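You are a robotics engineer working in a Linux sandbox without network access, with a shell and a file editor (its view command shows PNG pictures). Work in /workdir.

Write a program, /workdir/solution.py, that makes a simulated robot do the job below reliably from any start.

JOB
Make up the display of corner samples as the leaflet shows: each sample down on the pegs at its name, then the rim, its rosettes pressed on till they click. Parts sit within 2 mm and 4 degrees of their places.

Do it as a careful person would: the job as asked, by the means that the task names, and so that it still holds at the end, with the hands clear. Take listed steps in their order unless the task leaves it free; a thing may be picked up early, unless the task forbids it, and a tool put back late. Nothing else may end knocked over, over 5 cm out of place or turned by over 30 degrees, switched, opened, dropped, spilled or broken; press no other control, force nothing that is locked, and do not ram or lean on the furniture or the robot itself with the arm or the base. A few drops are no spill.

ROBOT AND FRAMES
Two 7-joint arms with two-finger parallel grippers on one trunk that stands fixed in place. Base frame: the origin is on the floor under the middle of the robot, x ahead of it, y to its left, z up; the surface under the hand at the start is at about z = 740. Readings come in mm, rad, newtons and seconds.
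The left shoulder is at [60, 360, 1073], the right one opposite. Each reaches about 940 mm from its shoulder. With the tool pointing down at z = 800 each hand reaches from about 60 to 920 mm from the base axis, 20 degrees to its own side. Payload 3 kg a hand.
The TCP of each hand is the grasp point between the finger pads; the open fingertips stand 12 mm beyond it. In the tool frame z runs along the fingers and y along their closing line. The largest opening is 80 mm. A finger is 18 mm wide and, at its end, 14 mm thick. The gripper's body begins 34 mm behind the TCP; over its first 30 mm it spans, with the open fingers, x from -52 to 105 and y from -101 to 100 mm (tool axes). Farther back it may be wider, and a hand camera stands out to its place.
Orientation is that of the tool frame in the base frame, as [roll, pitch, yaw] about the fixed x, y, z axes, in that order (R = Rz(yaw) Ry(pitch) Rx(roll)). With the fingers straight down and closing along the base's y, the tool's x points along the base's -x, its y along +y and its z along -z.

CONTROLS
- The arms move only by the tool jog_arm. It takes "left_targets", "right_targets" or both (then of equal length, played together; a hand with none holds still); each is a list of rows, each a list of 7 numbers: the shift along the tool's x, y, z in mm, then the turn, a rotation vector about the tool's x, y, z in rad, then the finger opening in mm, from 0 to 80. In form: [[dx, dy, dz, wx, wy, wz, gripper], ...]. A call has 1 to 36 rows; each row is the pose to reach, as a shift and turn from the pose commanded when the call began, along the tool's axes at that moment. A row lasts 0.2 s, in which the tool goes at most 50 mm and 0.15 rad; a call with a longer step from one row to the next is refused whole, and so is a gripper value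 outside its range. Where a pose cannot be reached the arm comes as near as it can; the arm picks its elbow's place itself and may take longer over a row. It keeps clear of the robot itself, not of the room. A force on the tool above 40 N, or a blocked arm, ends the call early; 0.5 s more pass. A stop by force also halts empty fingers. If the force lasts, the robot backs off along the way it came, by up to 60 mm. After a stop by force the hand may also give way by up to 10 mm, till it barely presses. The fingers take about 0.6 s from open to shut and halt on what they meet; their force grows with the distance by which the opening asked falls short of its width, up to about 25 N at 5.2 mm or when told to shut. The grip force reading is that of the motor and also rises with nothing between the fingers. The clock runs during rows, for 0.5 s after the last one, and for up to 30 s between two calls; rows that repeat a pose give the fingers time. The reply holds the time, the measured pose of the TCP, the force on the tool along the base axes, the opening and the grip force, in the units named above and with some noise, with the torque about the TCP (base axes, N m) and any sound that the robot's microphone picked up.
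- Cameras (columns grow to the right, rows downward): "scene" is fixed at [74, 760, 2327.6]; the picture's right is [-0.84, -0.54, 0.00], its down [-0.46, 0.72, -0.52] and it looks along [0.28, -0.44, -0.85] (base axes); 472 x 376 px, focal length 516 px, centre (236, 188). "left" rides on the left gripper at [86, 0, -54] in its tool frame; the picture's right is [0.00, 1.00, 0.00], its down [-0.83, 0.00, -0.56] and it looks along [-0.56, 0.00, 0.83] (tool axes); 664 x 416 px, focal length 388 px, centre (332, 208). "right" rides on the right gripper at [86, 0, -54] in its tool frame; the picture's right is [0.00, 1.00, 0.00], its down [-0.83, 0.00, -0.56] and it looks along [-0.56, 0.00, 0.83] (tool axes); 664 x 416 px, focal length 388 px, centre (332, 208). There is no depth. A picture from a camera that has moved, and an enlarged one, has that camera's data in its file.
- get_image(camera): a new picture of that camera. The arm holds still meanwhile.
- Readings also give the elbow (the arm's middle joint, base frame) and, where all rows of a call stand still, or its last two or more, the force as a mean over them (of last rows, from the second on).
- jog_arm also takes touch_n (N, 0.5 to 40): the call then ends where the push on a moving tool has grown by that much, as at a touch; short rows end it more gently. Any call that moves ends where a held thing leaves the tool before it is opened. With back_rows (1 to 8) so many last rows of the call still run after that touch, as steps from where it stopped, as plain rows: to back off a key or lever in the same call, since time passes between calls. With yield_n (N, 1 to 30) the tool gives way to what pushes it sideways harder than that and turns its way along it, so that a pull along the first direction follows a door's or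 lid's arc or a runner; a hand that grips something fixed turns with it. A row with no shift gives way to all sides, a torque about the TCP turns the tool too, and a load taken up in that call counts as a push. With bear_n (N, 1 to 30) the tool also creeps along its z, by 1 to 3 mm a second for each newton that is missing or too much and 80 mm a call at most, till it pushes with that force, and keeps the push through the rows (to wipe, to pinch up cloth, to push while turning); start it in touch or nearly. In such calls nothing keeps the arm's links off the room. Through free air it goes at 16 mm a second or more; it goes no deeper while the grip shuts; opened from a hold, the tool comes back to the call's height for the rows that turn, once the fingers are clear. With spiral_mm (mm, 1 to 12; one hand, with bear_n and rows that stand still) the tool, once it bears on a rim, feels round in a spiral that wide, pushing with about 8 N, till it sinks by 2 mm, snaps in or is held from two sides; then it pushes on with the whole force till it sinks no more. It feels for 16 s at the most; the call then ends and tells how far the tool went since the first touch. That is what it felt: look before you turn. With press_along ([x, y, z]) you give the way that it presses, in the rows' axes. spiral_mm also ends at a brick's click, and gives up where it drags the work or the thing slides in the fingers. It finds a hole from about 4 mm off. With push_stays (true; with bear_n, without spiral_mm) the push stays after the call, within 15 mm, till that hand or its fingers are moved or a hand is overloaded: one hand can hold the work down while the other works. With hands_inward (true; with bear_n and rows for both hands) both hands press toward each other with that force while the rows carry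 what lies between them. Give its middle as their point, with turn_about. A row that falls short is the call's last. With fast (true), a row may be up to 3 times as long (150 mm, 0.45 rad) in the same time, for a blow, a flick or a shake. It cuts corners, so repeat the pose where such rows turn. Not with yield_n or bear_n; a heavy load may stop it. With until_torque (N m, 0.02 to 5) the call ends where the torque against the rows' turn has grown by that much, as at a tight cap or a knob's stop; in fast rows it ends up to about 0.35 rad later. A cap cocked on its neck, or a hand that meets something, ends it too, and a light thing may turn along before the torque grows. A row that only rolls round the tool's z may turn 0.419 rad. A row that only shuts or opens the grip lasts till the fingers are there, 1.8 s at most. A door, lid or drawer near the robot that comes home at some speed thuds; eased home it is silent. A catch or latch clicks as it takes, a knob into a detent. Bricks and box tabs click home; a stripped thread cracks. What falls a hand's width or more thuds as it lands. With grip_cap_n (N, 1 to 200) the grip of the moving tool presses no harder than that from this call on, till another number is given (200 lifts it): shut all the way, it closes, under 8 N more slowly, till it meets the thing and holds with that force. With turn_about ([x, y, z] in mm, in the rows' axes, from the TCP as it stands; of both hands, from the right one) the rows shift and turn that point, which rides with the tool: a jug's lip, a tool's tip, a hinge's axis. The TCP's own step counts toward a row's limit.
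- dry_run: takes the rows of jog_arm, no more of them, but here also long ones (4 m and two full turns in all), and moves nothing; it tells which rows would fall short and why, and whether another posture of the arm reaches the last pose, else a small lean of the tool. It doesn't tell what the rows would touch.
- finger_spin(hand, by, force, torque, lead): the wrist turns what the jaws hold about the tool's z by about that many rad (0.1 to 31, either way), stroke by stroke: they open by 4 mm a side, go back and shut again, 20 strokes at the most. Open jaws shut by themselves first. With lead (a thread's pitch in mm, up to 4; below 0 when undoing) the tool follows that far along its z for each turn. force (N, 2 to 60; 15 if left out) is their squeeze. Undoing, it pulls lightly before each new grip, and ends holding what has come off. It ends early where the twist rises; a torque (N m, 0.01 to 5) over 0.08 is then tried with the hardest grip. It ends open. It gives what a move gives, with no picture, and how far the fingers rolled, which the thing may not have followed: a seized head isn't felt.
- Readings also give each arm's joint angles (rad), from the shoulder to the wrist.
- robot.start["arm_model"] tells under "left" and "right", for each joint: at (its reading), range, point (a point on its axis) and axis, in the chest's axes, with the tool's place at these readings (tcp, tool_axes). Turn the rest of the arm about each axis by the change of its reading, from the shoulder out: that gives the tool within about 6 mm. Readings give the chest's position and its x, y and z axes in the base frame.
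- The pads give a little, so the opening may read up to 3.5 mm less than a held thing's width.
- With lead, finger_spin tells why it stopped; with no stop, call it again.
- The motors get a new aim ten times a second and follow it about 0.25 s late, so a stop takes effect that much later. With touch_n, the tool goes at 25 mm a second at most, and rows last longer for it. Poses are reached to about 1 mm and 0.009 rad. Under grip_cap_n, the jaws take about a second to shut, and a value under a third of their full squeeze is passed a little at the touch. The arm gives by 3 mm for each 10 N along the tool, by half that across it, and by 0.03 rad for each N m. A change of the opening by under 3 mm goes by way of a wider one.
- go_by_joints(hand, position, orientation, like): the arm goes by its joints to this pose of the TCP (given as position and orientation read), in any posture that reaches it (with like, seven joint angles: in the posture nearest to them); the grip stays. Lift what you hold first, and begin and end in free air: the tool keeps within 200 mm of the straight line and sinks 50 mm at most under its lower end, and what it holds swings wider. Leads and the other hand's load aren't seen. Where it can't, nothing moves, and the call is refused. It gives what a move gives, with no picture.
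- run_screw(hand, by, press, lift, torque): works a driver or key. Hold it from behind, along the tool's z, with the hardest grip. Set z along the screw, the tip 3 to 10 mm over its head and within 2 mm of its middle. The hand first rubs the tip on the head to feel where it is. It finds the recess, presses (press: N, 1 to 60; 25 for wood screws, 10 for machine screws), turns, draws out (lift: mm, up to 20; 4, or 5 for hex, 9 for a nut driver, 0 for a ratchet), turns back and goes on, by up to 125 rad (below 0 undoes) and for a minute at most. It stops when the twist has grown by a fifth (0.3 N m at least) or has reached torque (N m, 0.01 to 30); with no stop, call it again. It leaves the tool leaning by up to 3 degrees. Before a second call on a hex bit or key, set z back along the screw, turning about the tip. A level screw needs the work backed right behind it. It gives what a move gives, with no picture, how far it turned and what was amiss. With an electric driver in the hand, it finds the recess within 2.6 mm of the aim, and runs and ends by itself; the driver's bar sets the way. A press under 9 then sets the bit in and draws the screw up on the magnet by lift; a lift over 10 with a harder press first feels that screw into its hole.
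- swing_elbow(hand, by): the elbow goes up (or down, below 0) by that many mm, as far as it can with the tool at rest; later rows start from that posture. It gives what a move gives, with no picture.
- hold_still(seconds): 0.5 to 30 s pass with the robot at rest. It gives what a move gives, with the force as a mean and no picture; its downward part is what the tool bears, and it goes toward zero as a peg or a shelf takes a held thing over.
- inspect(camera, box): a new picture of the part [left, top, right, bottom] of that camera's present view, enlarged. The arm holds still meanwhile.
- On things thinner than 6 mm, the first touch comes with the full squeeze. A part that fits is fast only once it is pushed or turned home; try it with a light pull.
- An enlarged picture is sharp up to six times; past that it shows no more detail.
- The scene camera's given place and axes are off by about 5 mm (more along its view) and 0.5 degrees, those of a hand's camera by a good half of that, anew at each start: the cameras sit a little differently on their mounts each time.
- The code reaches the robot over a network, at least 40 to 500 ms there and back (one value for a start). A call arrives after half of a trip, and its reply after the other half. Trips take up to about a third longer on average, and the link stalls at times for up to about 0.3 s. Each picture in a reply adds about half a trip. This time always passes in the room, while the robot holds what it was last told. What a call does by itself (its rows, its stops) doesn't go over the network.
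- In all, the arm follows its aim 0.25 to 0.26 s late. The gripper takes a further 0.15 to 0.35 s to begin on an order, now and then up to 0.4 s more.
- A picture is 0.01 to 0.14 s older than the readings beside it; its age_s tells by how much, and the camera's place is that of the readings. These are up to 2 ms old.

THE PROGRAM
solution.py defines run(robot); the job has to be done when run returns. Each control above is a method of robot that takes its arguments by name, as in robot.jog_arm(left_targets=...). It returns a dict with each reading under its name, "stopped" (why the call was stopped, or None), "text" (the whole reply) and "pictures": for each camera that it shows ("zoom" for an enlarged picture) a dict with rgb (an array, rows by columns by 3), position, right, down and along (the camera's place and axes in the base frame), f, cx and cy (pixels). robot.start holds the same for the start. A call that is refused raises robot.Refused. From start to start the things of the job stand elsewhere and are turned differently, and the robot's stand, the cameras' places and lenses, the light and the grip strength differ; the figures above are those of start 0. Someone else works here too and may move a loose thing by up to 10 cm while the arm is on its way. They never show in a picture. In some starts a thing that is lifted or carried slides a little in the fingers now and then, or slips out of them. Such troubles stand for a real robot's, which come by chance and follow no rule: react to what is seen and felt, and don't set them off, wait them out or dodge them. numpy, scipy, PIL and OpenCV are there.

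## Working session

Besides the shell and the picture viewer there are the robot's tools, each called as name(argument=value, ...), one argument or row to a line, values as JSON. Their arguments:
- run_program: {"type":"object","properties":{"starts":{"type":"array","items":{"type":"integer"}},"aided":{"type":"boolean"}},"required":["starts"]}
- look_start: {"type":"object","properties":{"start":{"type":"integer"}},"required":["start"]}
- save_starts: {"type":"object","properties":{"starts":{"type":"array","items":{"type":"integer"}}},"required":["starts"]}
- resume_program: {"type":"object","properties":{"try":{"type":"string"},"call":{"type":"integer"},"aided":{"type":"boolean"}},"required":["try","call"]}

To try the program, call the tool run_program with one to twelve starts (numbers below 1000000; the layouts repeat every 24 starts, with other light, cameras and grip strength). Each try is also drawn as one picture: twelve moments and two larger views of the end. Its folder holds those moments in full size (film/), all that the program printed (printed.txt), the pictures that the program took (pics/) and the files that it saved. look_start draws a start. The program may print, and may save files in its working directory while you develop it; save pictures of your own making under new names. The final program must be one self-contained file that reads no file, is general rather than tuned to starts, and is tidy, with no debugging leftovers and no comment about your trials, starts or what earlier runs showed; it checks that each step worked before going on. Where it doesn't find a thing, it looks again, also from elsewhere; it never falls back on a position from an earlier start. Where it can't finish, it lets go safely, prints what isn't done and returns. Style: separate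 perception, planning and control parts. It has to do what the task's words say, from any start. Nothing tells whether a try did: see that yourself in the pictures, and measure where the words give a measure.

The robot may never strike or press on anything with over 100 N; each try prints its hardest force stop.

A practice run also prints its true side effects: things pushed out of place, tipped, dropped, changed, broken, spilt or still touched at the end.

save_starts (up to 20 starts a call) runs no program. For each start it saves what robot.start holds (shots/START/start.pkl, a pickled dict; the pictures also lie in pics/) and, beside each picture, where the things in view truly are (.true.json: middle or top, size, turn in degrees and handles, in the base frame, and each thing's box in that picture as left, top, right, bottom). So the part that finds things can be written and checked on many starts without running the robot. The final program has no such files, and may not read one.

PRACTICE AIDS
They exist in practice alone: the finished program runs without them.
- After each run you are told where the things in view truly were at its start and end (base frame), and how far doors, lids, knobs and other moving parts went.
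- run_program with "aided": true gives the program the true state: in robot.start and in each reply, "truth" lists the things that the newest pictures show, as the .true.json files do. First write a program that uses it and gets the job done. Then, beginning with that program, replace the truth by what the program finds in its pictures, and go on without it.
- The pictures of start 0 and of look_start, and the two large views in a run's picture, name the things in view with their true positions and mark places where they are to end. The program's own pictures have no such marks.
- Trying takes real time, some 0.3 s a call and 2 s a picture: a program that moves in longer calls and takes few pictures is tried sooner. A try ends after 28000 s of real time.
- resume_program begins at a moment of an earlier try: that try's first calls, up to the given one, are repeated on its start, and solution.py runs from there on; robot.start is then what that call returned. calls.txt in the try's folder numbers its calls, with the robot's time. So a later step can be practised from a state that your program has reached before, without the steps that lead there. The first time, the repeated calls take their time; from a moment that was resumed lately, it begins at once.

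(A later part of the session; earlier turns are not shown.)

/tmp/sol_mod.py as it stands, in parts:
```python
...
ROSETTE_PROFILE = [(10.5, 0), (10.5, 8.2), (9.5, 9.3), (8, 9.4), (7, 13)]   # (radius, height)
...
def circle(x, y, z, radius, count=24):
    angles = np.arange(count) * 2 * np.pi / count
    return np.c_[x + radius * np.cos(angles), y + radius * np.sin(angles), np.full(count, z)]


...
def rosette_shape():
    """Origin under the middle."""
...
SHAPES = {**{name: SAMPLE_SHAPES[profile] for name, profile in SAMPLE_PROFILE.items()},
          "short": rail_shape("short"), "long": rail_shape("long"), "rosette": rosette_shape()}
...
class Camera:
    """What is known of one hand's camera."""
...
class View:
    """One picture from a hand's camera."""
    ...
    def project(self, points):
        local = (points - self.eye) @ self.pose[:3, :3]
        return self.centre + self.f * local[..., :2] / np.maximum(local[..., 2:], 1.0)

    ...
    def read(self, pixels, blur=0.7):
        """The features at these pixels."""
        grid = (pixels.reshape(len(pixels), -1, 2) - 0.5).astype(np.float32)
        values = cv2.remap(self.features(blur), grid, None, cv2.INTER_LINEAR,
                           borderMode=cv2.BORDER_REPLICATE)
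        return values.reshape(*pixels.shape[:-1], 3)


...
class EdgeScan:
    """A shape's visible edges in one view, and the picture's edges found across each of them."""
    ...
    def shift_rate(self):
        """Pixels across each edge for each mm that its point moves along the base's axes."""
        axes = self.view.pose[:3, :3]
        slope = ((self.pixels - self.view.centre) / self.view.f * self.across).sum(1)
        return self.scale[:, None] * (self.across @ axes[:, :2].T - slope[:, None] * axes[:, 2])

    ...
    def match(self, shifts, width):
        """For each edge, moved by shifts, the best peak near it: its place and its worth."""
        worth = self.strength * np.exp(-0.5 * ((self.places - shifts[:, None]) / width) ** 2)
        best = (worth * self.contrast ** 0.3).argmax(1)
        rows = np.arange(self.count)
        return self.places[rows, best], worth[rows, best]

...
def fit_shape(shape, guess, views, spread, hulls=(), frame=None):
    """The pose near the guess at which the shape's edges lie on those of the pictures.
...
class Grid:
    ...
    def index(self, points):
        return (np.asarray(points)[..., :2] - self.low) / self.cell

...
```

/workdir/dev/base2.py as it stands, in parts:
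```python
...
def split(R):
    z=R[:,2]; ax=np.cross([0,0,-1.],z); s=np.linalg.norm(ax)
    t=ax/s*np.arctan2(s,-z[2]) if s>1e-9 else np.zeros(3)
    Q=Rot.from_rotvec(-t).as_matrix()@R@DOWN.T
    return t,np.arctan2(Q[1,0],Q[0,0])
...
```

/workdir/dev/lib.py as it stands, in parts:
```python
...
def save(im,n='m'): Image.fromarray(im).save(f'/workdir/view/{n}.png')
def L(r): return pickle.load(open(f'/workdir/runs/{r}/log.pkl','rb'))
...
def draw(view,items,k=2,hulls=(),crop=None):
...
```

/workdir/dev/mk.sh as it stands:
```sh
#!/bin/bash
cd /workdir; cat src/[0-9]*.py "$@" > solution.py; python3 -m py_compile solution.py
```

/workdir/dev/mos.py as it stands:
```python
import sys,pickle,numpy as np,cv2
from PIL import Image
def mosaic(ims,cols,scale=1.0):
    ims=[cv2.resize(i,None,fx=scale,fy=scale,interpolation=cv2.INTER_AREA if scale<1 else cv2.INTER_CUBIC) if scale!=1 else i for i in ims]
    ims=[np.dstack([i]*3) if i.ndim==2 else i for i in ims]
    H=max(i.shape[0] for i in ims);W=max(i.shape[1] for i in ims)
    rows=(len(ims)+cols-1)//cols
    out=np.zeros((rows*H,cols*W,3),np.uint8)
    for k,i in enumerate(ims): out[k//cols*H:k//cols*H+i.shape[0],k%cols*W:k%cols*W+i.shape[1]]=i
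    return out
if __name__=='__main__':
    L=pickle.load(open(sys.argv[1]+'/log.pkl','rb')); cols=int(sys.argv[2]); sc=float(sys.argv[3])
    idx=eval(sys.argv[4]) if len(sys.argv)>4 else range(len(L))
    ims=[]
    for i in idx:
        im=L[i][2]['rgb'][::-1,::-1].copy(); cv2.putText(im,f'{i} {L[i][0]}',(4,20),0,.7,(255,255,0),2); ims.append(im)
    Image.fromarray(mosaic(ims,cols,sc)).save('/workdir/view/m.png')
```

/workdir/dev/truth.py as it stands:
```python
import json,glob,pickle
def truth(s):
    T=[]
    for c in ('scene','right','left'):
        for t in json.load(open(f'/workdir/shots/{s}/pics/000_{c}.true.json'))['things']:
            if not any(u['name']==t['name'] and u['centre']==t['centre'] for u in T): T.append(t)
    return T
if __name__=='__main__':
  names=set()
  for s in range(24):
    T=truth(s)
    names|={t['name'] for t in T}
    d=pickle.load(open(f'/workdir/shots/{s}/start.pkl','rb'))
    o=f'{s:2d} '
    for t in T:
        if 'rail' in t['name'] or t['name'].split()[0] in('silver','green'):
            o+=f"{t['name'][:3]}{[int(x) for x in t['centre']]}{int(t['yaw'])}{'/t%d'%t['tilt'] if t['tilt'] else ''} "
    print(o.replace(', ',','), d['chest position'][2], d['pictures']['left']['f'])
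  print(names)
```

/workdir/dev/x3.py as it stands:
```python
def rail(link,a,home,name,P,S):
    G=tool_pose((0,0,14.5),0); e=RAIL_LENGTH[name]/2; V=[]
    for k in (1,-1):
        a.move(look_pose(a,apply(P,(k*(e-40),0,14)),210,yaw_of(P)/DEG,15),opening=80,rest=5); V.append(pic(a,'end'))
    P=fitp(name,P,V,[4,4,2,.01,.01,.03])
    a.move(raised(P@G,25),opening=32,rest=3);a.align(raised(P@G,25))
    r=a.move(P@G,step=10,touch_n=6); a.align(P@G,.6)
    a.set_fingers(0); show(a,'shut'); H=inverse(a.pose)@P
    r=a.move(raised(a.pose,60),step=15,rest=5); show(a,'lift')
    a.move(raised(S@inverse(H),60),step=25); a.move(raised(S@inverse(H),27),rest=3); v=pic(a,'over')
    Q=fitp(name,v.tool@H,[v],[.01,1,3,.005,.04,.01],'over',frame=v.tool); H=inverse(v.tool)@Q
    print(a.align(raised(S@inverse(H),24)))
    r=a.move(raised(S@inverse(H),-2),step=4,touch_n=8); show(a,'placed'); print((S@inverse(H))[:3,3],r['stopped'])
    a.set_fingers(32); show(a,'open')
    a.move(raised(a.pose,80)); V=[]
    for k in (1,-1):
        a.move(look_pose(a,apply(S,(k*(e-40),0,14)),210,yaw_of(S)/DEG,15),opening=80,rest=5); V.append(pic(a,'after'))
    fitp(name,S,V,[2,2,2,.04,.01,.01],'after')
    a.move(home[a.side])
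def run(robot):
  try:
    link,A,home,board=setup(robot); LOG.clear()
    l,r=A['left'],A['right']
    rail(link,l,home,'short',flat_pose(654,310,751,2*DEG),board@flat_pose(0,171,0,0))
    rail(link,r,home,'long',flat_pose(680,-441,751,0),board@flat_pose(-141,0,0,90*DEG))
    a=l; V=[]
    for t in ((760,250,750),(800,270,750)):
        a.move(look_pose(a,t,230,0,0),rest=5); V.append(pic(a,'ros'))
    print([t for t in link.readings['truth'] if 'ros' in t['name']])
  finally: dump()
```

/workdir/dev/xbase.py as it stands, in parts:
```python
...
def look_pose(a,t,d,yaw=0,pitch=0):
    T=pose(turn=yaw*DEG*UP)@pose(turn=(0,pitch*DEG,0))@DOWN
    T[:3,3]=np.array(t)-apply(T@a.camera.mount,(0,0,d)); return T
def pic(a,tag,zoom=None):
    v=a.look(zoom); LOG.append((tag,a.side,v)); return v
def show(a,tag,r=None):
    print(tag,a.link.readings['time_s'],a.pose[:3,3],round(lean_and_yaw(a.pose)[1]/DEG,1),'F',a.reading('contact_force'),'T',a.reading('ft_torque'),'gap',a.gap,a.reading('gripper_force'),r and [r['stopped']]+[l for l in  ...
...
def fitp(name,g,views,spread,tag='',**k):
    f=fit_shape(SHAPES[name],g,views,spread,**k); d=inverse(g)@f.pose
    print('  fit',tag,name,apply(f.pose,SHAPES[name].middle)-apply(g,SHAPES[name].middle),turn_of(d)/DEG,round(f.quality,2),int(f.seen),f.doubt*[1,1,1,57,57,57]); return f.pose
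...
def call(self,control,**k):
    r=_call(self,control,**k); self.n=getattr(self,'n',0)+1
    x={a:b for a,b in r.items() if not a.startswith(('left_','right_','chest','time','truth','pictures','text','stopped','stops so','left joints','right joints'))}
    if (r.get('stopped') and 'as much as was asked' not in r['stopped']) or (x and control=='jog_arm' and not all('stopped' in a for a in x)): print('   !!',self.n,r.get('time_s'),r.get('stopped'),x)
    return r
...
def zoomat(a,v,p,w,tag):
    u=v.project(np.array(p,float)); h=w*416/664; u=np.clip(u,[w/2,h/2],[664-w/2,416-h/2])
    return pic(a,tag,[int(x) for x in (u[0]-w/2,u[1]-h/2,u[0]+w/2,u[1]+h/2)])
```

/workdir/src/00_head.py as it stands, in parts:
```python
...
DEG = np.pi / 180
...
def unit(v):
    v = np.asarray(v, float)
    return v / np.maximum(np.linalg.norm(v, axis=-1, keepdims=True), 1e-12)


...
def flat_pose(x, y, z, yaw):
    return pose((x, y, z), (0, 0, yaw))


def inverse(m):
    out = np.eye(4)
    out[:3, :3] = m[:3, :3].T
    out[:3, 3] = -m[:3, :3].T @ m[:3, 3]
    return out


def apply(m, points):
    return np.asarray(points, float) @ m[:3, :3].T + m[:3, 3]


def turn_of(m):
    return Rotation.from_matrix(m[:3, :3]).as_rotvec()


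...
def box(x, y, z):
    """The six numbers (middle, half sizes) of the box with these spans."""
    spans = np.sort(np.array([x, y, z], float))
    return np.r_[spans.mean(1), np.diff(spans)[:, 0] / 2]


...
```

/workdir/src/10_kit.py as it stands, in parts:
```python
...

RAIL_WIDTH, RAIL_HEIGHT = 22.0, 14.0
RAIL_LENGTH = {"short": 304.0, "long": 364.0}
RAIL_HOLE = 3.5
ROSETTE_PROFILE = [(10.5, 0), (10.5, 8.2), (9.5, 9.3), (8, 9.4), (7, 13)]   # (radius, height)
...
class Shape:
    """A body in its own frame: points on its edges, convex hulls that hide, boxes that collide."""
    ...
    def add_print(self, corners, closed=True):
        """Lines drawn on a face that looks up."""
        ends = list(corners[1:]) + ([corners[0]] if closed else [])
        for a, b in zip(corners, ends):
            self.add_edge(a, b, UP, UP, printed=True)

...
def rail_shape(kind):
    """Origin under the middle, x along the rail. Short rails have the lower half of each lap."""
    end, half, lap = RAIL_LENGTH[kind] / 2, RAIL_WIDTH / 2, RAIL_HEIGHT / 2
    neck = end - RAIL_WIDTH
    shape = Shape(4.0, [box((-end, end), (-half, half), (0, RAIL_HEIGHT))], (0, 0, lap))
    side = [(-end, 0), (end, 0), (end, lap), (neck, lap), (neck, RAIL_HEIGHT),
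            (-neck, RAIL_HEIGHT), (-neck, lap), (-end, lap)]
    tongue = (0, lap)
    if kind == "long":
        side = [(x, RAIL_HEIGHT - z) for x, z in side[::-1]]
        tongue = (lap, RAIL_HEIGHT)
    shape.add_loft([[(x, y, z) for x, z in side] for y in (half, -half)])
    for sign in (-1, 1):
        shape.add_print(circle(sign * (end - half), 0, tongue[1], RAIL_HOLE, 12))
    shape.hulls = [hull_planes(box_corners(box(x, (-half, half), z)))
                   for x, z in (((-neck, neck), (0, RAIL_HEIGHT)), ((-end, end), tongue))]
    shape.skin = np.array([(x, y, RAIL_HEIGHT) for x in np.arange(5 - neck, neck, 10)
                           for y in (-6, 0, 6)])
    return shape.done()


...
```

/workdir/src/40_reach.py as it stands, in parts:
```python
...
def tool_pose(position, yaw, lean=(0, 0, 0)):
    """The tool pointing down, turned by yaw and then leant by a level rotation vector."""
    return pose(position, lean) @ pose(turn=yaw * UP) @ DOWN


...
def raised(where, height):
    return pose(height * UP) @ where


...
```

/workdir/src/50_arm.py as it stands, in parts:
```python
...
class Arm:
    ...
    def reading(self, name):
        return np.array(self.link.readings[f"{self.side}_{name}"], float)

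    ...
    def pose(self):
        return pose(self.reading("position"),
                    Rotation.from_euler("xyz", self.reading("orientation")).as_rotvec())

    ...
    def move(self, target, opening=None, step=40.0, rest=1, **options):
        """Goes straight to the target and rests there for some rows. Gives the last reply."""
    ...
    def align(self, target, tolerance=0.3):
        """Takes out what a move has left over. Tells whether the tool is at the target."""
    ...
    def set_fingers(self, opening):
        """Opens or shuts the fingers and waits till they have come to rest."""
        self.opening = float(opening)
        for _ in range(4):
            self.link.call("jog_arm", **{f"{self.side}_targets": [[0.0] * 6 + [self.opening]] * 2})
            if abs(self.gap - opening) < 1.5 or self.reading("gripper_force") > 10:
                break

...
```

View /workdir/view/m.png

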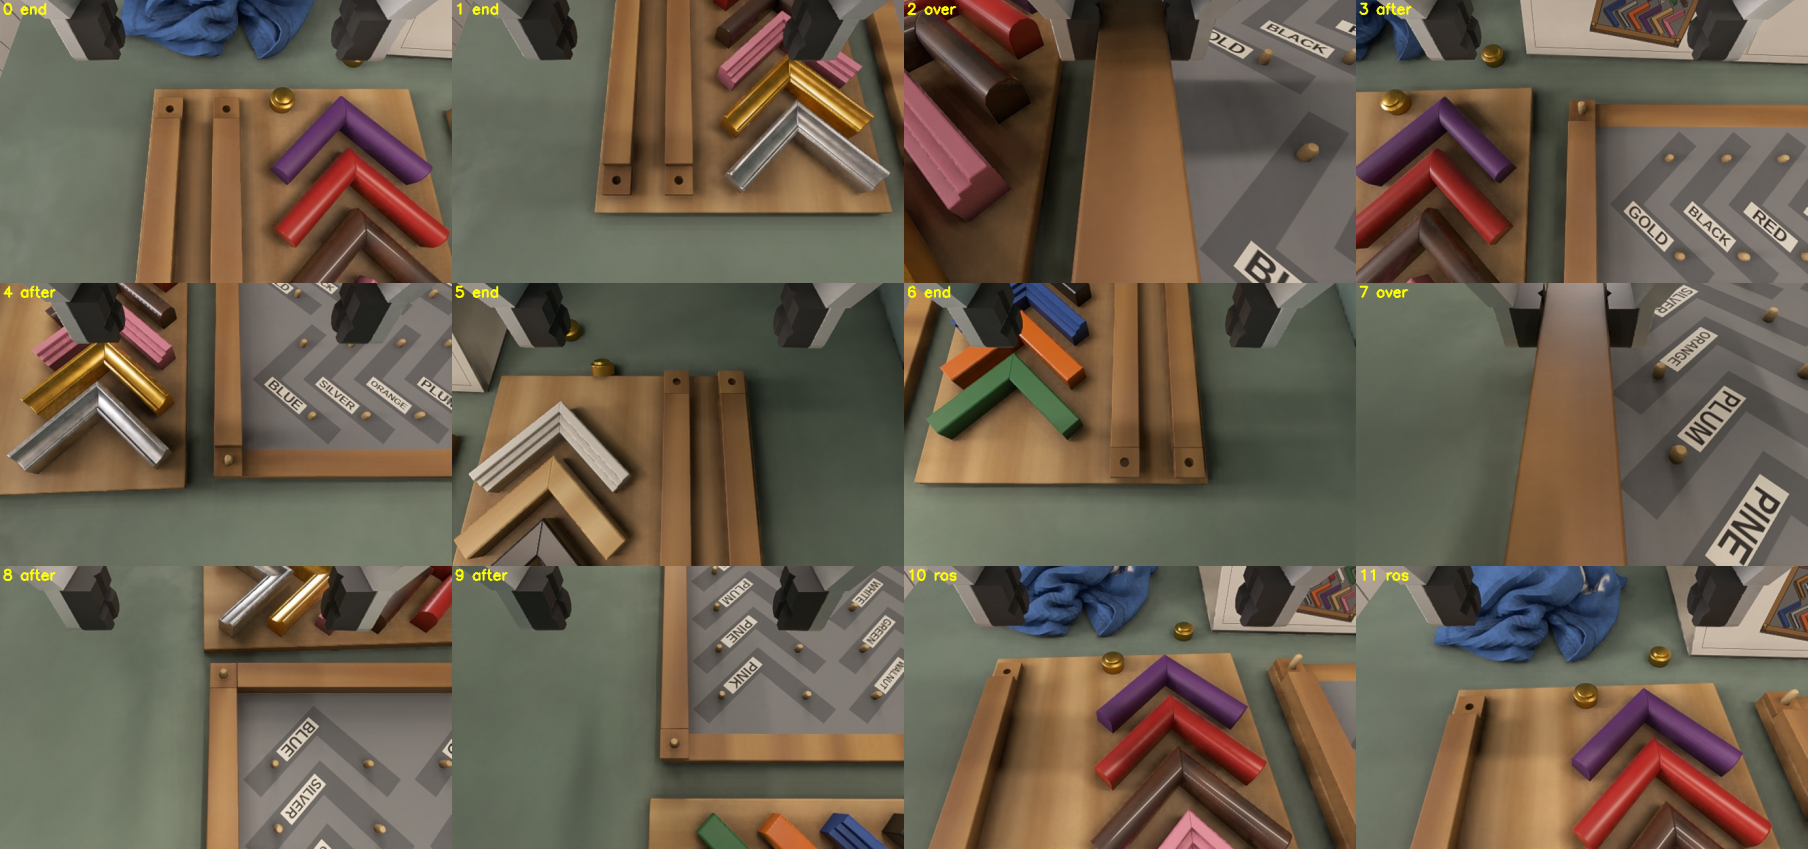

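```bash
cd /workdir/dev && cat >> lib.py <<'E'
def views(r):
    out=[]
    for t,s,p,x in L(r):
        v=View(p,Camera(**x['cam']),x['gap']); v.tag=t; out.append(v)
    return out
def resid(shape,where,vs,key,hulls=(),reach=1.5):
    G={}
    for v in vs:
        s=EdgeScan(v,shape,where,hulls,reach)
        if not s.count: continue
        pl,wo=s.match(np.zeros(s.count),max(.8,.6*np.median(s.scale)))
        rate=s.shift_rate()@where[:3,:3]
        idx=[np.flatnonzero((shape.points==q).all(1))[0] for q in s.local]
        for i,q,p,w,r,o in zip(idx,s.local,pl,wo,rate,s.outline):
            n=unit(shape.normals[i].sum(0)); k=key(q,shape.tangents[i],o)
            sg=np.sign(r@n) if abs(r@n)>.15*np.linalg.norm(r) else 0
            if k and w>.3 and sg: G.setdefault(k,[]).append(p*sg/np.linalg.norm(r))
    for k in sorted(G): print('   ',k,len(G[k]),round(np.median(G[k]),2),round(np.std(G[k]),2))
E
cat > t_rail.py <<'E'
from lib import *
V=views('012_start0'); W=views('011_start0')
def key(q,t,o):
    a='xyz'[np.abs(t).argmax()]
    if np.abs(t).max()<.999 or (a!='z' and abs(q[1])<5 and abs(abs(q[0])-(141 if abs(q[0])<153 else 171))<5): return None
    return (a,'out' if o else 'in',round(q[2]) if a!='z' else 0,round(abs(q[0])) if a!='x' else 0)
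for n,g,vs in (('short',flat_pose(654,310,751,2*DEG),[V[0],V[1],W[0],W[1]]),('short',flat_pose(653,358,751,2*DEG),[V[0],V[1],W[0],W[1],V[10],V[11]]),('long',flat_pose(680,-441,751,0),[V[5],V[6],W[11],W[12]])):
    f=fit_shape(SHAPES[n],g,vs,[3,3,0,0,0,.02]); print(n,f.pose[:3,3],f.quality); resid(SHAPES[n],f.pose,vs,key)
f=fit_shape(SHAPES['short'],flat_pose(654.5,105,754.5+27,0),[W[2],W[3],W[4],W[5]],[3,1,2,0,.01,.015]); print(f.pose[:3,3],f.quality,turn_of(f.pose)/DEG)
save(mosaic([draw(W[i],[(SHAPES['short'],f.pose)],1) for i in (4,5)],2))
E
python3 t_rail.py
```

```text
short [654.09 309.98 751.  ] 0.7169212851165743
    ('x', 'out', 7, 0) 34 -0.05 0.42
    ('x', 'out', 14, 0) 330 -0.22 0.27
    ('y', 'in', 7, 130) 6 -0.17 0.04
    ('y', 'in', 7, 152) 6 -0.47 0.39
    ('y', 'in', 14, 130) 6 -0.49 0.03
    ('y', 'out', 0, 152) 6 -0.09 0.14
    ('y', 'out', 7, 152) 18 -0.23 0.34
    ('y', 'out', 14, 130) 12 -0.69 0.36
    ('z', 'out', 0, 130) 2 0.11 0.11
    ('z', 'out', 0, 152) 4 -0.49 0.35
short [652.17 357.66 751.  ] 0.5823137429272182
    ('x', 'in', 7, 0) 36 -0.01 0.32
    ('x', 'in', 14, 0) 221 -0.07 0.19
    ('x', 'out', 0, 0) 232 -0.09 0.31
    ('x', 'out', 7, 0) 23 -0.42 0.48
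    ('x', 'out', 14, 0) 157 -0.37 0.34
    ('y', 'in', 7, 130) 6 -0.27 0.2
    ('y', 'in', 7, 152) 6 0.28 0.1
    ('y', 'in', 14, 130) 3 -0.81 0.63
    ('y', 'out', 0, 152) 6 -0.69 0.02
    ('y', 'out', 7, 152) 19 -0.11 0.25
    ('y', 'out', 14, 130) 21 -0.23 0.36
    ('z', 'in', 0, 130) 2 -0.14 0.1
    ('z', 'out', 0, 130) 9 -0.28 0.58
    ('z', 'out', 0, 152) 12 -0.19 0.52
long [ 679.4  -440.71  751.  ] 0.7527923428298843
    ('x', 'out', 14, 0) 386 -0.14 0.21
    ('y', 'in', 14, 182) 6 0.43 0.49
    ('y', 'out', 7, 182) 5 -0.49 0.04
    ('y', 'out', 14, 182) 18 -0.18 0.12
    ('z', 'out', 0, 182) 1 -0.68 0.0
[656.57 104.79 781.81] 0.6106277446700498 [-0.    1.26  0.28]
```

View /workdir/view/m.png

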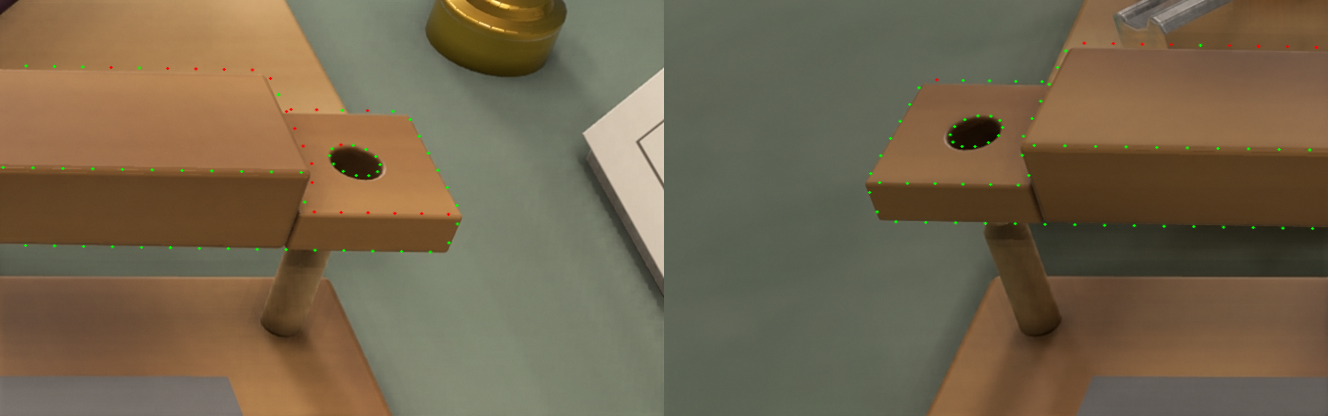

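```bash
cd /workdir && python3 - <<'E'
p='src/10_kit.py'; s=open(p).read()
s=s.replace('RAIL_WIDTH, RAIL_HEIGHT = 22.0, 14.0','RAIL_WIDTH, RAIL_HEIGHT, RAIL_BEVEL = 22.0, 14.0, 0.17').replace('RAIL_HOLE = 3.5','RAIL_HOLE = 3.7')
old=s[s.index('    end, half, lap = RAIL_LENGTH[kind] / 2'):s.index('    shape = Shape(4.0, [box((-end, end)')]
s=s.replace(old,'''    end, half = RAIL_LENGTH[kind] / 2 - RAIL_BEVEL, RAIL_WIDTH / 2 - RAIL_BEVEL
    neck, lap = end - RAIL_WIDTH - RAIL_BEVEL, RAIL_HEIGHT / 2
''')
s=s.replace('''tongue[1], RAIL_HOLE, 12))
''','''tongue[1], RAIL_HOLE, 12))
        if kind == "long":
            shape.add_print([(sign * neck, y, RAIL_HEIGHT) for y in (-half, half)], closed=False)
''')
open(p,'w').write(s)
s=open('dev/x3.py').read()
s=s.replace("[4,4,2,.01,.01,.03]","[4,4,0,0,0,.03]").replace("; a.align(P@G,.6)","")
s=s.replace("    print([t for t in link.readings['truth'] if 'ros' in t['name']])\n","""    P=fitp('rosette',flat_pose(806,267,751,0),V,[3,3,0,0,0,0]); G=tool_pose((0,0,13.5),0)
    a.move(raised(P@G,25),opening=36,rest=3);a.align(raised(P@G,25)); v=pic(a,'hover'); fitp('rosette',P,[v],[2,2,0,0,0,0])
    r=a.move(P@G,step=10,touch_n=6); show(a,'down')
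    a.set_fingers(0); show(a,'shut'); H=inverse(a.pose)@P
    a.move(raised(a.pose,60),step=15,rest=5); v=pic(a,'held'); Q=fitp('rosette',v.tool@H,[v],[3,1,3,.01,.1,0],frame=v.tool); H=inverse(v.tool)@Q
    S=board@flat_pose(-141,171,14,0)
    a.move(raised(S@inverse(H),50)); a.move(raised(S@inverse(H),14),rest=4); v=pic(a,'over'); Q=fitp('rosette',v.tool@H,[v],[3,1,3,.01,.1,0],frame=v.tool); H=inverse(v.tool)@Q
    a.align(raised(S@inverse(H),10)); print((S@inverse(H))[:3,3]); T=S@inverse(H)
    for n in (4,10,20,30):
        r=a.move(raised(T,-n*.3-1),step=3,touch_n=n); show(a,'press %d'%n); v=pic(a,'press')
        if 'click' in r['text']: print(r['text'].split('chest')[-1]); break
    fitp('rosette',v.tool@H,[v],[3,1,3,.01,.1,0],frame=v.tool)
    a.set_fingers(36); a.move(raised(a.pose,30),rest=4); v=pic(a,'after'); a.move(raised(a.pose,30)@pose(turn=(0,0,1)),rest=4); v2=pic(a,'after'); fitp('rosette',S,[v,v2],[2,2,5,.05,.05,0])
""")
open('dev/x4.py','w').write(s)
E
dev/mk.sh dev/xbase.py dev/x4.py
```

```text
(no output)
```

run_program(
  starts=[0],
  aided=true,
)

```text
start 0: the program ran to its end; ended at 203 s after 119 calls; force stops 0; side effects: none; picture: runs/013_start0/film.png
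truly, at the start (base frame, mm): gold corner sample middle [566.0, 212.0, 761.0], turned 137.0 degrees; black corner sample middle [679.0, -346.0, 760.0], turned 135.0 degrees; red corner sample middle [702.0, 216.0, 761.0], turned 137.0 degrees; white corner sample middle [770.0, -346.0, 761.0], turned 135.0 degrees; green corner sample middle [543.0, -346.0, 760.0], turned 135.0 degrees; brown corner sample middle [656.0, 215.0, 761.0], turned 137.0 degrees; blue corner sample middle [634.0, -346.0, 761.0], turned 135.0 degrees; silver corner sample middle [520.0, 210.0, 761.0], turned 137.0 degrees; orange corner sample middle [588.0, -346.0, 760.0], turned 135.0 degrees; purple corner sample middle [747.0, 218.0, 761.0], turned 137.0 degrees; beige corner sample middle [725.0, -346.0, 760.0], turned 135.0 degrees; pink corner sample middle [611.0, 213.0, 761.0], turned 137.0 degrees; short rim rail middle [654.0, 310.0, 758.0], turned 2.0 degrees; long rim rail middle [680.0, -441.0, 758.0], turned 0.0 degrees; short rim rail middle [653.0, 358.0, 758.0], turned 2.0 degrees; long rim rail middle [680.0, -489.0, 758.0], turned 0.0 degrees
truly, at the end (base frame, mm): gold corner sample middle [566.0, 212.0, 761.0], turned 137.0 degrees; black corner sample middle [679.0, -346.0, 760.0], turned 135.0 degrees; red corner sample middle [702.0, 216.0, 761.0], turned 137.0 degrees; white corner sample middle [770.0, -346.0, 761.0], turned 135.0 degrees; green corner sample middle [543.0, -346.0, 760.0], turned 135.0 degrees; brown corner sample middle [656.0, 215.0, 761.0], turned 137.0 degrees; blue corner sample middle [634.0, -346.0, 761.0], turned 135.0 degrees; silver corner sample middle [520.0, 210.0, 761.0], turned 137.0 degrees; orange corner sample middle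 [588.0, -346.0, 760.0], turned 135.0 degrees; purple corner sample middle [747.0, 218.0, 761.0], turned 137.0 degrees; beige corner sample middle [725.0, -346.0, 760.0], turned 135.0 degrees; pink corner sample middle [611.0, 213.0, 761.0], turned 137.0 degrees; short rim rail middle [655.0, 105.0, 761.0], turned 0.0 degrees; long rim rail middle [514.0, -66.0, 761.0], turned 90.0 degrees; short rim rail middle [653.0, 358.0, 758.0], turned 2.0 degrees; long rim rail middle [680.0, -489.0, 758.0], turned 0.0 degrees
True
placed 95.7 [654.8 105.1 769. ] -0.3 F [-1.6  1.9  3.2] T [-0.02 -0.05  0.15] gap 21.4 24.5 None
[654.32 104.95 769.21] None
open 97.4 [654.8 105.  769. ] -0.2 F [ 0.1  0.3 -0.4] T [ 0.03 -0.01 -0.03] gap 32.3 0.1 None
  fit after short [-1.25  0.02  2.62] [-0.42 -0.03 -0.02] 0.87 699 [0.14 0.08 0.42 0.58 0.13 0.02]
   !! 59 111.9 None {'right hand out of reach, approached as far as the arm can': 'row 12 (row 12: the arm is stretched; short by 16.0 mm and 0.0 rad)'}
  fit  long [-0.39  0.27 -0.  ] [0.   0.   0.03] 0.84 715 [0.09 0.03 0.   0.   0.   0.02]
shut 127.6 [ 679.7 -440.8  764.8] 0.2 F [ 0.6  0.  -0.6] T [ 0.01 -0.05 -0.06] gap 21.4 25.1 None
lift 130.3 [ 679.5 -439.9  825.4] 0.2 F [ 0.5  0.1 -1.3] T [-0.02 -0.02  0.  ] gap 21.4 25.2 None
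  fit over long [ 0.17  0.02 -0.2 ] [-0.   -0.18  0.02] 0.97 111 [0.   0.12 0.52 0.14 0.56 0.13]
True
placed 144.6 [513.5 -66.  770.9] 90.3 F [0.8 0.4 1.1] T [-0.08  0.02 -0.04] gap 21.4 25.6 None
[513.66 -65.91 768.15] stopped in row 8 (right hand): the force on the tool changed by as much as was asked; the commanded pose now lies on the row's line, as far along as the tool got
open 146.1 [513.5 -66.  770.9] 90.3 F [ 0.1  0.  -0.4] T [-0.02 -0.01  0.01] gap 31.4 0.0 None
  fit after long [-0.18  1.13  3.42] [ 0.01 -0.91  0.05] 0.86 684 [0.06 0.16 0.44 0.11 0.28 0.02]
  fit  rosette [ 0.21 -0.16 -0.  ] [-0.  0.  0.] 0.69 300 [0.09 0.08 0.   0.   0.   0.  ]
  fit  rosette [-0.11  0.17  0.  ] [-0. -0. -0.] 0.71 133 [0.11 0.08 0.   0.   0.   0.  ]
down 174.1 [805.8 266.5 764. ] -0.1 F [-0.7 -0.5 -0.6] T [-0.03  0.    0.01] gap 35.9 0.1 None
shut 175.6 [805.8 266.6 764. ] 0.4 F [-0.1  0.   0.5] T [ 0.01 -0.03 -0.02] gap 20.0 24.7 None
  fit  rosette [ 2.4  -0.15 -2.09] [ 0.03 -2.44 -0.01] 0.71 94 [0.61 0.12 0.46 0.28 1.01 0.  ]
  fit  rosette [-0.69 -0.19  0.38] [-0.02  1.97  0.01] 0.81 93 [0.57 0.12 0.43 0.28 0.92 0.  ]
[511.79 105.1  782.9 ]
press 4 190.5 [511.5 105.4 788.2] 0.5 F [-0.4 -0.5  1.4] T [ 0.   -0.01  0.01] gap 20.0 24.7 None
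press 10 192.1 [511.8 105.4 787.8] 0.5 F [ 0.2 -1.  -0.1] T [0.01 0.03 0.01] gap 20.0 24.8 None
press 20 194.0 [513.6 105.1 780.3] 0.4 F [-0.1  2.8  8.9] T [-0.13 -0.05 -0.02] gap 20.0 25.5 None
press 30 195.7 [513.6 105.2 780.2] 0.3 F [-1.6  5.8 27.5] T [-0.27  0.07 -0.07] gap 20.0 24.9 None
  fit  rosette [-0.12 -0.02  2.21] [ 0.05 -6.13 -0.02] 0.82 99 [0.52 0.1  0.38 0.28 1.   0.  ]
  fit  rosette [0.21 0.27 1.83] [-0.62 -2.22  0.  ] 0.69 283 [0.12 0.09 0.15 0.66 0.66 0.  ]
```

```bash
cd /workdir && python3 dev/mos.py runs/013_start0 4 0.68 "[12,13,14,15,16,18,19,20]"; sed -n 1,7p runs/013_start0/printed.txt | cut -c1-200
```

```text
board [654.76 -66.05 754.14] -0.018806289815176954 0.17505415153270387 8
  fit  short [ 0.03  0.01 -0.  ] [-0.    0.   -0.04] 0.82 713 [0.08 0.03 0.   0.   0.   0.02]
shut 80.4 [653.5 311.  766. ] 1.7 F [-1.1 -0.4  0.7] T [0.   0.03 0.  ] gap 21.4 25.2 None
lift 83.1 [652.9 310.8 825.2] 1.7 F [0.1 0.8 0.3] T [-0.02  0.01  0.  ] gap 21.4 25.0 None
  fit over short [ 0.02  1.01 -0.06] [ 0.   -0.13 -0.1 ] 0.98 110 [0.   0.11 0.51 0.14 0.57 0.13]
True
placed 95.7 [654.8 105.1 769. ] -0.3 F [-1.6  1.9  3.2] T [-0.02 -0.05  0.15] gap 21.4 24.5 None
```

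View /workdir/view/m.png

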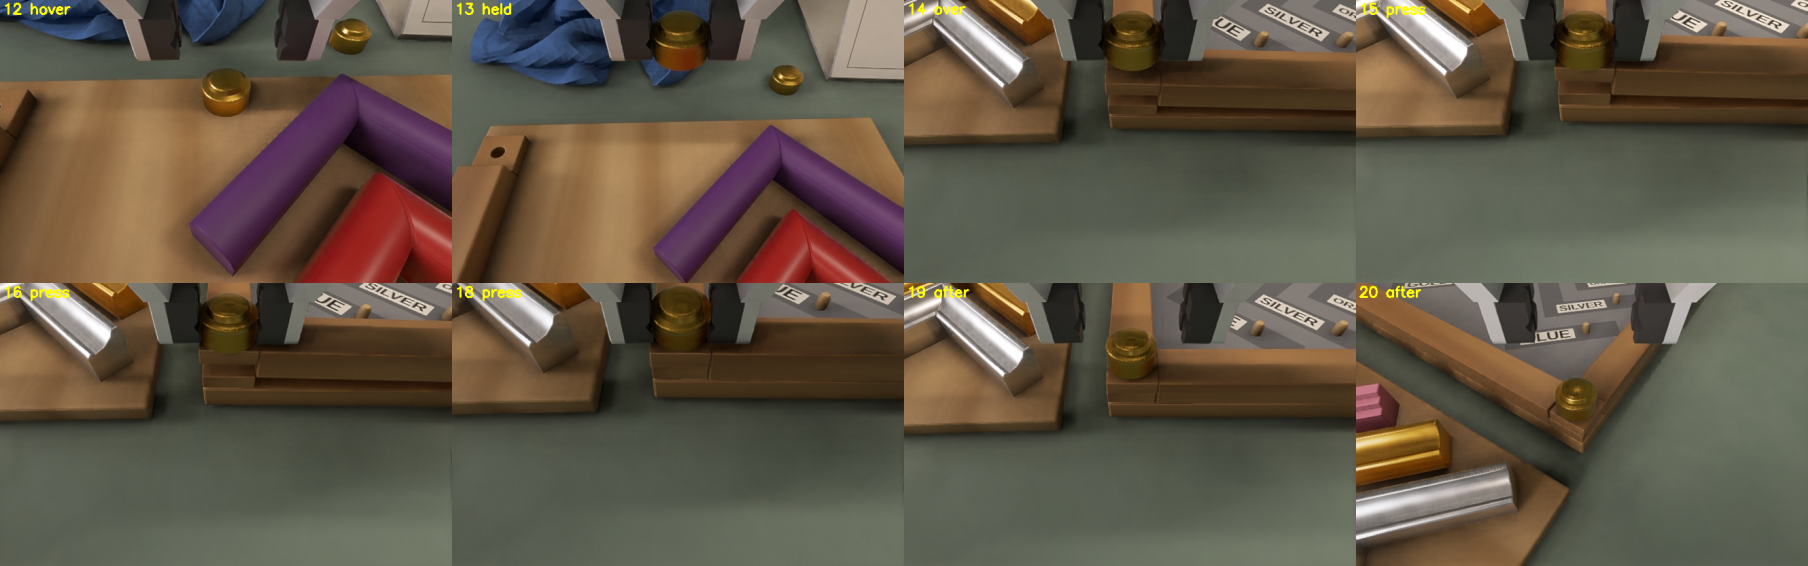

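```bash
cd /workdir && python3 - <<'E'
s=open('dev/x4.py').read()
i=s.index("    P=fitp('rosette',flat_pose(806"); j=s.index("  finally")
s=s[:i]+"""    P=fitp('rosette',flat_pose(806,267,751,0),V,[3,3,0,0,0,0]); G=tool_pose((0,0,15),0)
    a.move(raised(P@G,25),opening=36,rest=3);a.align(raised(P@G,25)); v=pic(a,'hover'); zoomat(a,v,apply(P,(0,0,6)),160,'z')
    r=a.move(pose((2,0,0))@P@G,step=10,touch_n=6); show(a,'down'); pic(a,'down')
    a.set_fingers(0); show(a,'shut'); H=inverse(G); pic(a,'shut')
    a.move(raised(a.pose,60),step=15,rest=5); v=pic(a,'held'); zoomat(a,v,apply(v.tool@H,(0,0,6)),220,'z')
    S=board@flat_pose(-141,171,14,0)
    a.move(raised(S@inverse(H),50)); a.move(raised(S@inverse(H),14),rest=4); v=pic(a,'over')
    a.align(raised(S@inverse(H),10)); print((S@inverse(H))[:3,3]); T=S@inverse(H)
    for n in (3,6):
        r=a.move(raised(T,-2),step=3,touch_n=n); show(a,'press %d'%n); v=pic(a,'press')
    a.set_fingers(36); a.move(raised(a.pose,25),rest=4); v=pic(a,'after'); a.set_fingers(0)
    T=S@tool_pose((0,0,13+12),0); a.align(raised(T,8))
    for n in (3,6,10,14,18,22,26,30,34):
        r=a.move(raised(T,-n*.3-2),step=2,touch_n=max(3,n-a.reading('contact_force')[2])); show(a,'press %d'%n)
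        if 'click' in r['text']: print(r['text'].split('chest')[-1]); break
    a.move(raised(T,25),opening=50,rest=4); v=pic(a,'after'); zoomat(a,v,apply(S,(0,0,6)),160,'z'); a.move(raised(a.pose,0)@pose(turn=(0,0,1)),rest=4); v2=pic(a,'after'); fitp('rosette',S,[v,v2],[2,2,5,.05,.05,0])
    a.move(look_pose(a,apply(S,(0,0,6)),250,0,0),opening=80); print([t for t in link.call('get_image',camera='left')['truth'] if 'ros' in t['name']])
"""+s[j:]
open('dev/x5.py','w').write(s)
E
dev/mk.sh dev/xbase.py dev/x5.py
```

```text
(no output)
```

run_program(
  starts=[0],
  aided=true,
)

```text
start 0: the program ran to its end; ended at 225 s after 138 calls; force stops 0; side effects: none; picture: runs/014_start0/film.png
truly, at the start (base frame, mm): gold corner sample middle [566.0, 212.0, 761.0], turned 137.0 degrees; black corner sample middle [679.0, -346.0, 760.0], turned 135.0 degrees; red corner sample middle [702.0, 216.0, 761.0], turned 137.0 degrees; white corner sample middle [770.0, -346.0, 761.0], turned 135.0 degrees; green corner sample middle [543.0, -346.0, 760.0], turned 135.0 degrees; brown corner sample middle [656.0, 215.0, 761.0], turned 137.0 degrees; blue corner sample middle [634.0, -346.0, 761.0], turned 135.0 degrees; silver corner sample middle [520.0, 210.0, 761.0], turned 137.0 degrees; orange corner sample middle [588.0, -346.0, 760.0], turned 135.0 degrees; purple corner sample middle [747.0, 218.0, 761.0], turned 137.0 degrees; beige corner sample middle [725.0, -346.0, 760.0], turned 135.0 degrees; pink corner sample middle [611.0, 213.0, 761.0], turned 137.0 degrees; short rim rail middle [654.0, 310.0, 758.0], turned 2.0 degrees; long rim rail middle [680.0, -441.0, 758.0], turned 0.0 degrees; short rim rail middle [653.0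, 358.0, 758.0], turned 2.0 degrees; long rim rail middle [680.0, -489.0, 758.0], turned 0.0 degrees
truly, at the end (base frame, mm): gold corner sample middle [566.0, 212.0, 761.0], turned 137.0 degrees; black corner sample middle [679.0, -346.0, 760.0], turned 135.0 degrees; red corner sample middle [702.0, 216.0, 761.0], turned 137.0 degrees; white corner sample middle [770.0, -346.0, 761.0], turned 135.0 degrees; green corner sample middle [543.0, -346.0, 760.0], turned 135.0 degrees; brown corner sample middle [656.0, 215.0, 761.0], turned 137.0 degrees; blue corner sample middle [634.0, -346.0, 761.0], turned 135.0 degrees; silver corner sample middle [520.0, 210.0, 761.0], turned 137.0 degrees; orange corner sample middle [588.0, -346.0, 760.0], turned 135.0 degrees; purple corner sample middle [747.0, 218.0, 761.0], turned 137.0 degrees; beige corner sample middle [725.0, -346.0, 760.0], turned 135.0 degrees; pink corner sample middle [611.0, 213.0, 761.0], turned 137.0 degrees; short rim rail middle [655.0, 105.0, 761.0], turned 0.0 degrees; long rim rail middle [514.0, -66.0, 761.0], turned 90.0 degrees; short rim rail middle [653.0, 358.0, 758.0], turned 2.0 degrees; long rim rail middle [680.0, -489.0, 758.0], turned 0.0 degrees
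0.43 0.58 0.11 0.02]
   !! 59 111.7 None {'right hand out of reach, approached as far as the arm can': 'row 12 (row 12: the arm is stretched; short by 16.0 mm and 0.017 rad)'}
  fit  long [-0.26 -0.02 -0.  ] [ 0.    0.   -0.01] 0.83 715 [0.09 0.03 0.   0.   0.   0.02]
shut 127.2 [ 679.6 -441.5  765.3] 0.1 F [ 1.2 -0.1  0. ] T [ 0.   -0.16 -0.02] gap 21.5 25.1 None
lift 129.9 [ 680.  -440.8  824.9] 0.1 F [-1.2  0.2 -1. ] T [-0.03  0.   -0.01] gap 21.5 25.0 None
  fit over long [ 0.54  0.01 -0.18] [-0.   -0.1   0.13] 0.97 111 [0.   0.12 0.52 0.14 0.57 0.13]
True
placed 143.6 [514.2 -66.  781.2] 89.9 F [ 0.1 -2.  -1.8] T [ 0.1  -0.01 -0.01] gap 21.5 25.0 None
[513.72 -66.13 768.74] stopped in row 5 (right hand): the force on the tool changed by as much as was asked; the commanded pose now lies on the row's line, as far along as the tool got
open 145.1 [513.6 -65.4 781.6] 89.9 F [ 0.1  0.3 -0.6] T [-0.01  0.   -0.02] gap 31.5 0.0 None
  fit after long [0.26 0.66 0.37] [0.01 0.47 0.13] 0.87 684 [0.05 0.16 0.44 0.1  0.28 0.02]
  fit  rosette [ 0.47 -0.1  -0.  ] [-0.  0.  0.] 0.7 299 [0.09 0.08 0.   0.   0.   0.  ]
down 173.2 [808.3 266.7 765.6] -0.1 F [-0.7 -0.5 -0.6] T [-0.03  0.    0.01] gap 35.9 0.1 None
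shut 174.9 [808.3 266.8 765.7] -0.1 F [ 0.2 -0.7 -0.6] T [-0.02 -0.01  0.01] gap 20.0 25.3 None
[513.81 105.01 783.26]
press 3 190.2 [513.4 104.8 789.6] 0.0 F [ 0.1 -0.3  0.2] T [-0.02  0.02  0.  ] gap 20.0 25.2 None
press 6 191.7 [513.5 104.8 789.5] -0.0 F [-0.2 -0.8  0.3] T [0.01 0.01 0.03] gap 20.0 25.6 None
press 3 204.4 [513.9 105.1 799.8] 0.0 F [ 0.1  0.2 -0.2] T [-0.01 -0.02  0.01] gap 0.2 19.1 None
press 6 205.8 [514.2 104.5 799.7] -0.0 F [0.1 0.6 1.1] T [-0.02  0.    0.  ] gap 0.2 19.6 None
press 10 207.2 [514.6 104.6 799.7] -0.0 F [0.  0.5 1.3] T [-0.01  0.    0.03] gap 0.2 19.3 None
press 14 208.9 [514.3 104.7 798.7] -0.0 F [ 0.2 -0.6 -0.5] T [ 0.   -0.01  0.02] gap 0.2 19.5 None
press 18 211.1 [514.4 104.9 787.2] -0.0 F [-0.5  0.2  3.2] T [0.   0.02 0.02] gap 0.2 19.4 None
press 22 212.4 [514.2 105.  787.2] -0.0 F [1.6 0.1 9.2] T [ 0.03 -0.01  0.  ] gap 0.2 19.2 None
press 26 213.7 [514.2 104.9 787.2] 0.1 F [-2.   2.9 16.2] T [0.06 0.01 0.01] gap 0.2 19.7 None
press 30 215.2 [514.1 104.9 787.3] 0.0 F [-0.4  0.   0.1] T [-0.01 -0.01 -0.02] gap 0.2 19.1 None
press 34 216.9 [514.2 104.8 787.2] 0.0 F [-4.9  3.5 15.2] T [ 0.05  0.07 -0.01] gap 0.2 19.3 None
  fit  rosette [-1.06  0.13 -2.92] [0.52 0.16 0.  ] 0.26 282 [0.2  0.13 0.28 1.04 0.95 0.  ]
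[]
```

```bash
cd /workdir && python3 dev/mos.py runs/014_start0 4 0.68 "[12,13,14,15,16,17,18,20,21,22,23,24]"
```

```text
(no output)
```

View /workdir/view/m.png

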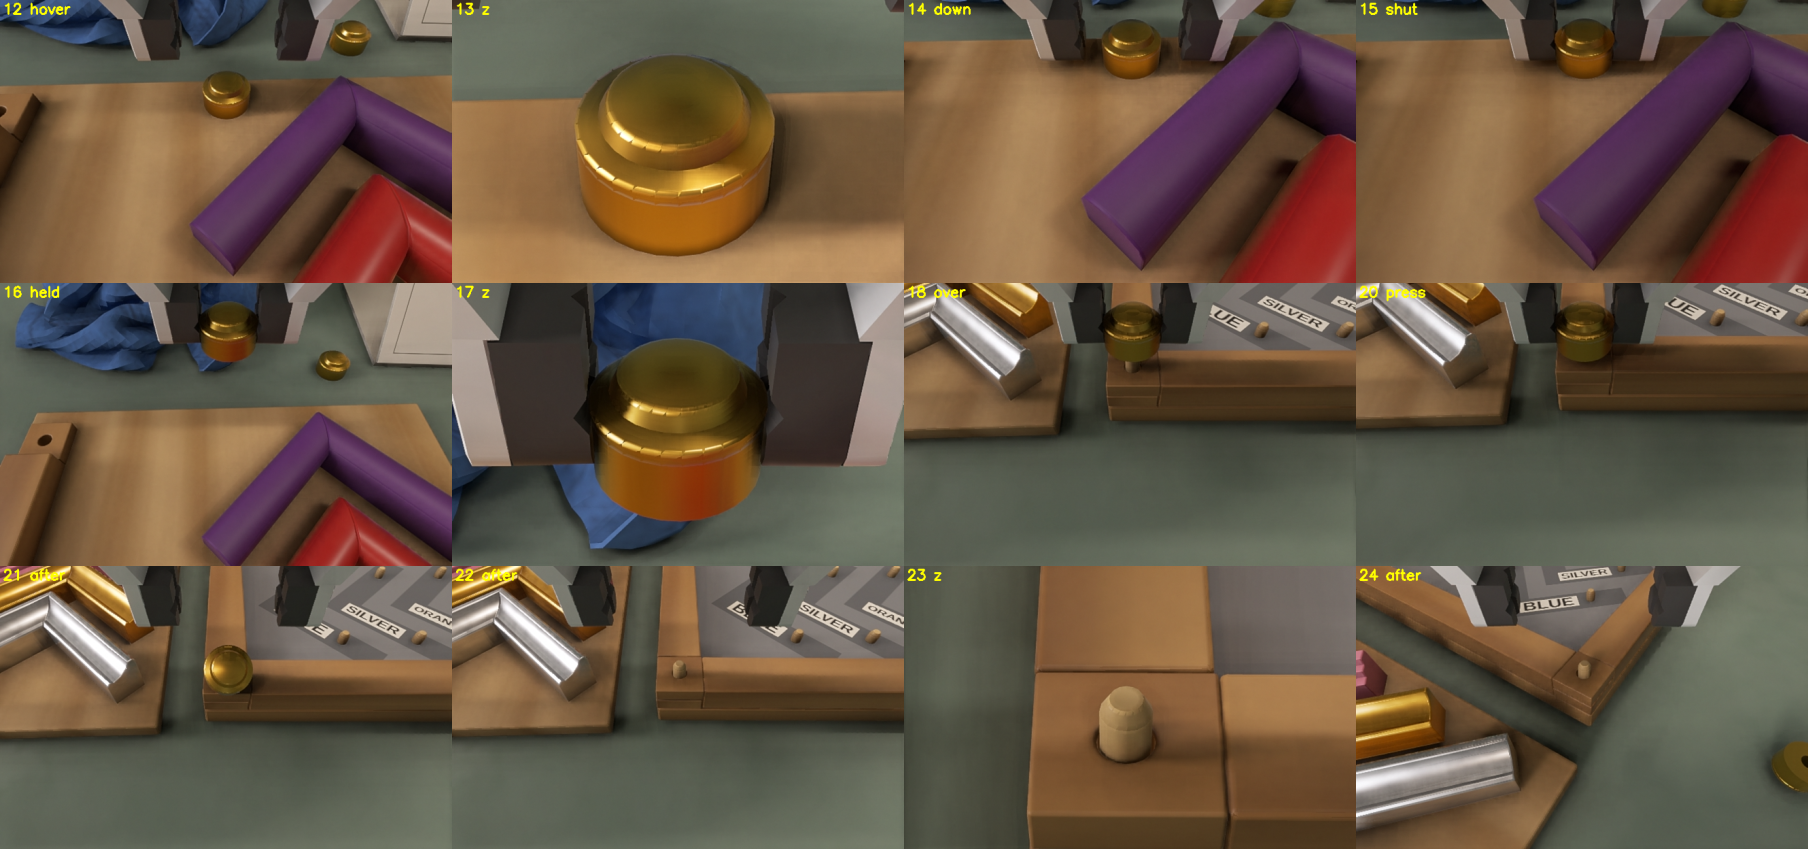

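```bash
cd /workdir/dev && cat > t_ros.py <<'E'
from lib import *
V=views('014_start0')
def mk(prof):
    S.ROSETTE_PROFILE[:]=prof; return rosette_shape()
def key(q,t,o):
    return ('v' if abs(t[2])>.5 else 'ring','out' if o else 'in',round(q[2],1))
sh=SHAPES['rosette']
if len(sys.argv)>1: sh=mk(eval(sys.argv[1]))
f=fit_shape(sh,flat_pose(806.3,266.8,751,0),[V[i] for i in (10,11,12,13,14)],[2,2,0,0,0,0]); print(f.pose[:3,3],f.quality)
resid(sh,f.pose,[V[13]],key,reach=1)
g=fit_shape(sh,V[17].tool@inverse(V[15].tool)@f.pose,[V[17]],[1,1,0,0,0,0]); print(g.quality,(inverse(V[17].tool)@g.pose)[:3,3],(inverse(V[15].tool)@f.pose)[:3,3])
def dr(v,w):
    im=cv2.resize(v.rgb.astype(np.uint8),None,fx=2,fy=2,interpolation=cv2.INTER_CUBIC)
    for r,z in S.ROSETTE_PROFILE:
        for p in v.project(apply(w,circle(0,0,z,r,60))): cv2.circle(im,tuple(np.rint(p*2-.5).astype(int)),1,(0,255,255),-1)
    return im[::-1,::-1][80:800,300:1050]
save(mosaic([dr(V[13],f.pose),dr(V[17],g.pose)],2))
E
python3 t_ros.py
```

```text
[806.24 266.99 751.  ] 0.7016413191070697
    ('ring', 'in', np.float64(8.2)) 12 0.07 0.16
    ('ring', 'in', np.float64(9.3)) 14 0.44 0.55
    ('ring', 'in', np.float64(9.4)) 8 0.0 0.17
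    ('ring', 'in', np.float64(13.0)) 6 0.1 0.22
    ('ring', 'out', np.float64(0.0)) 12 0.25 0.11
    ('ring', 'out', np.float64(8.2)) 6 0.22 0.13
    ('ring', 'out', np.float64(9.4)) 2 0.36 0.09
    ('ring', 'out', np.float64(13.0)) 10 -0.44 0.33
    ('v', 'out', np.float64(1.4)) 2 0.05 0.04
    ('v', 'out', np.float64(4.1)) 2 0.07 0.05
    ('v', 'out', np.float64(6.8)) 2 0.04 0.02
    ('v', 'out', np.float64(8.8)) 2 0.33 0.07
    ('v', 'out', np.float64(11.2)) 2 0.05 0.1
0.81572533126805 [ 2.09  0.01 14.71] [ 1.8   0.47 14.71]
```

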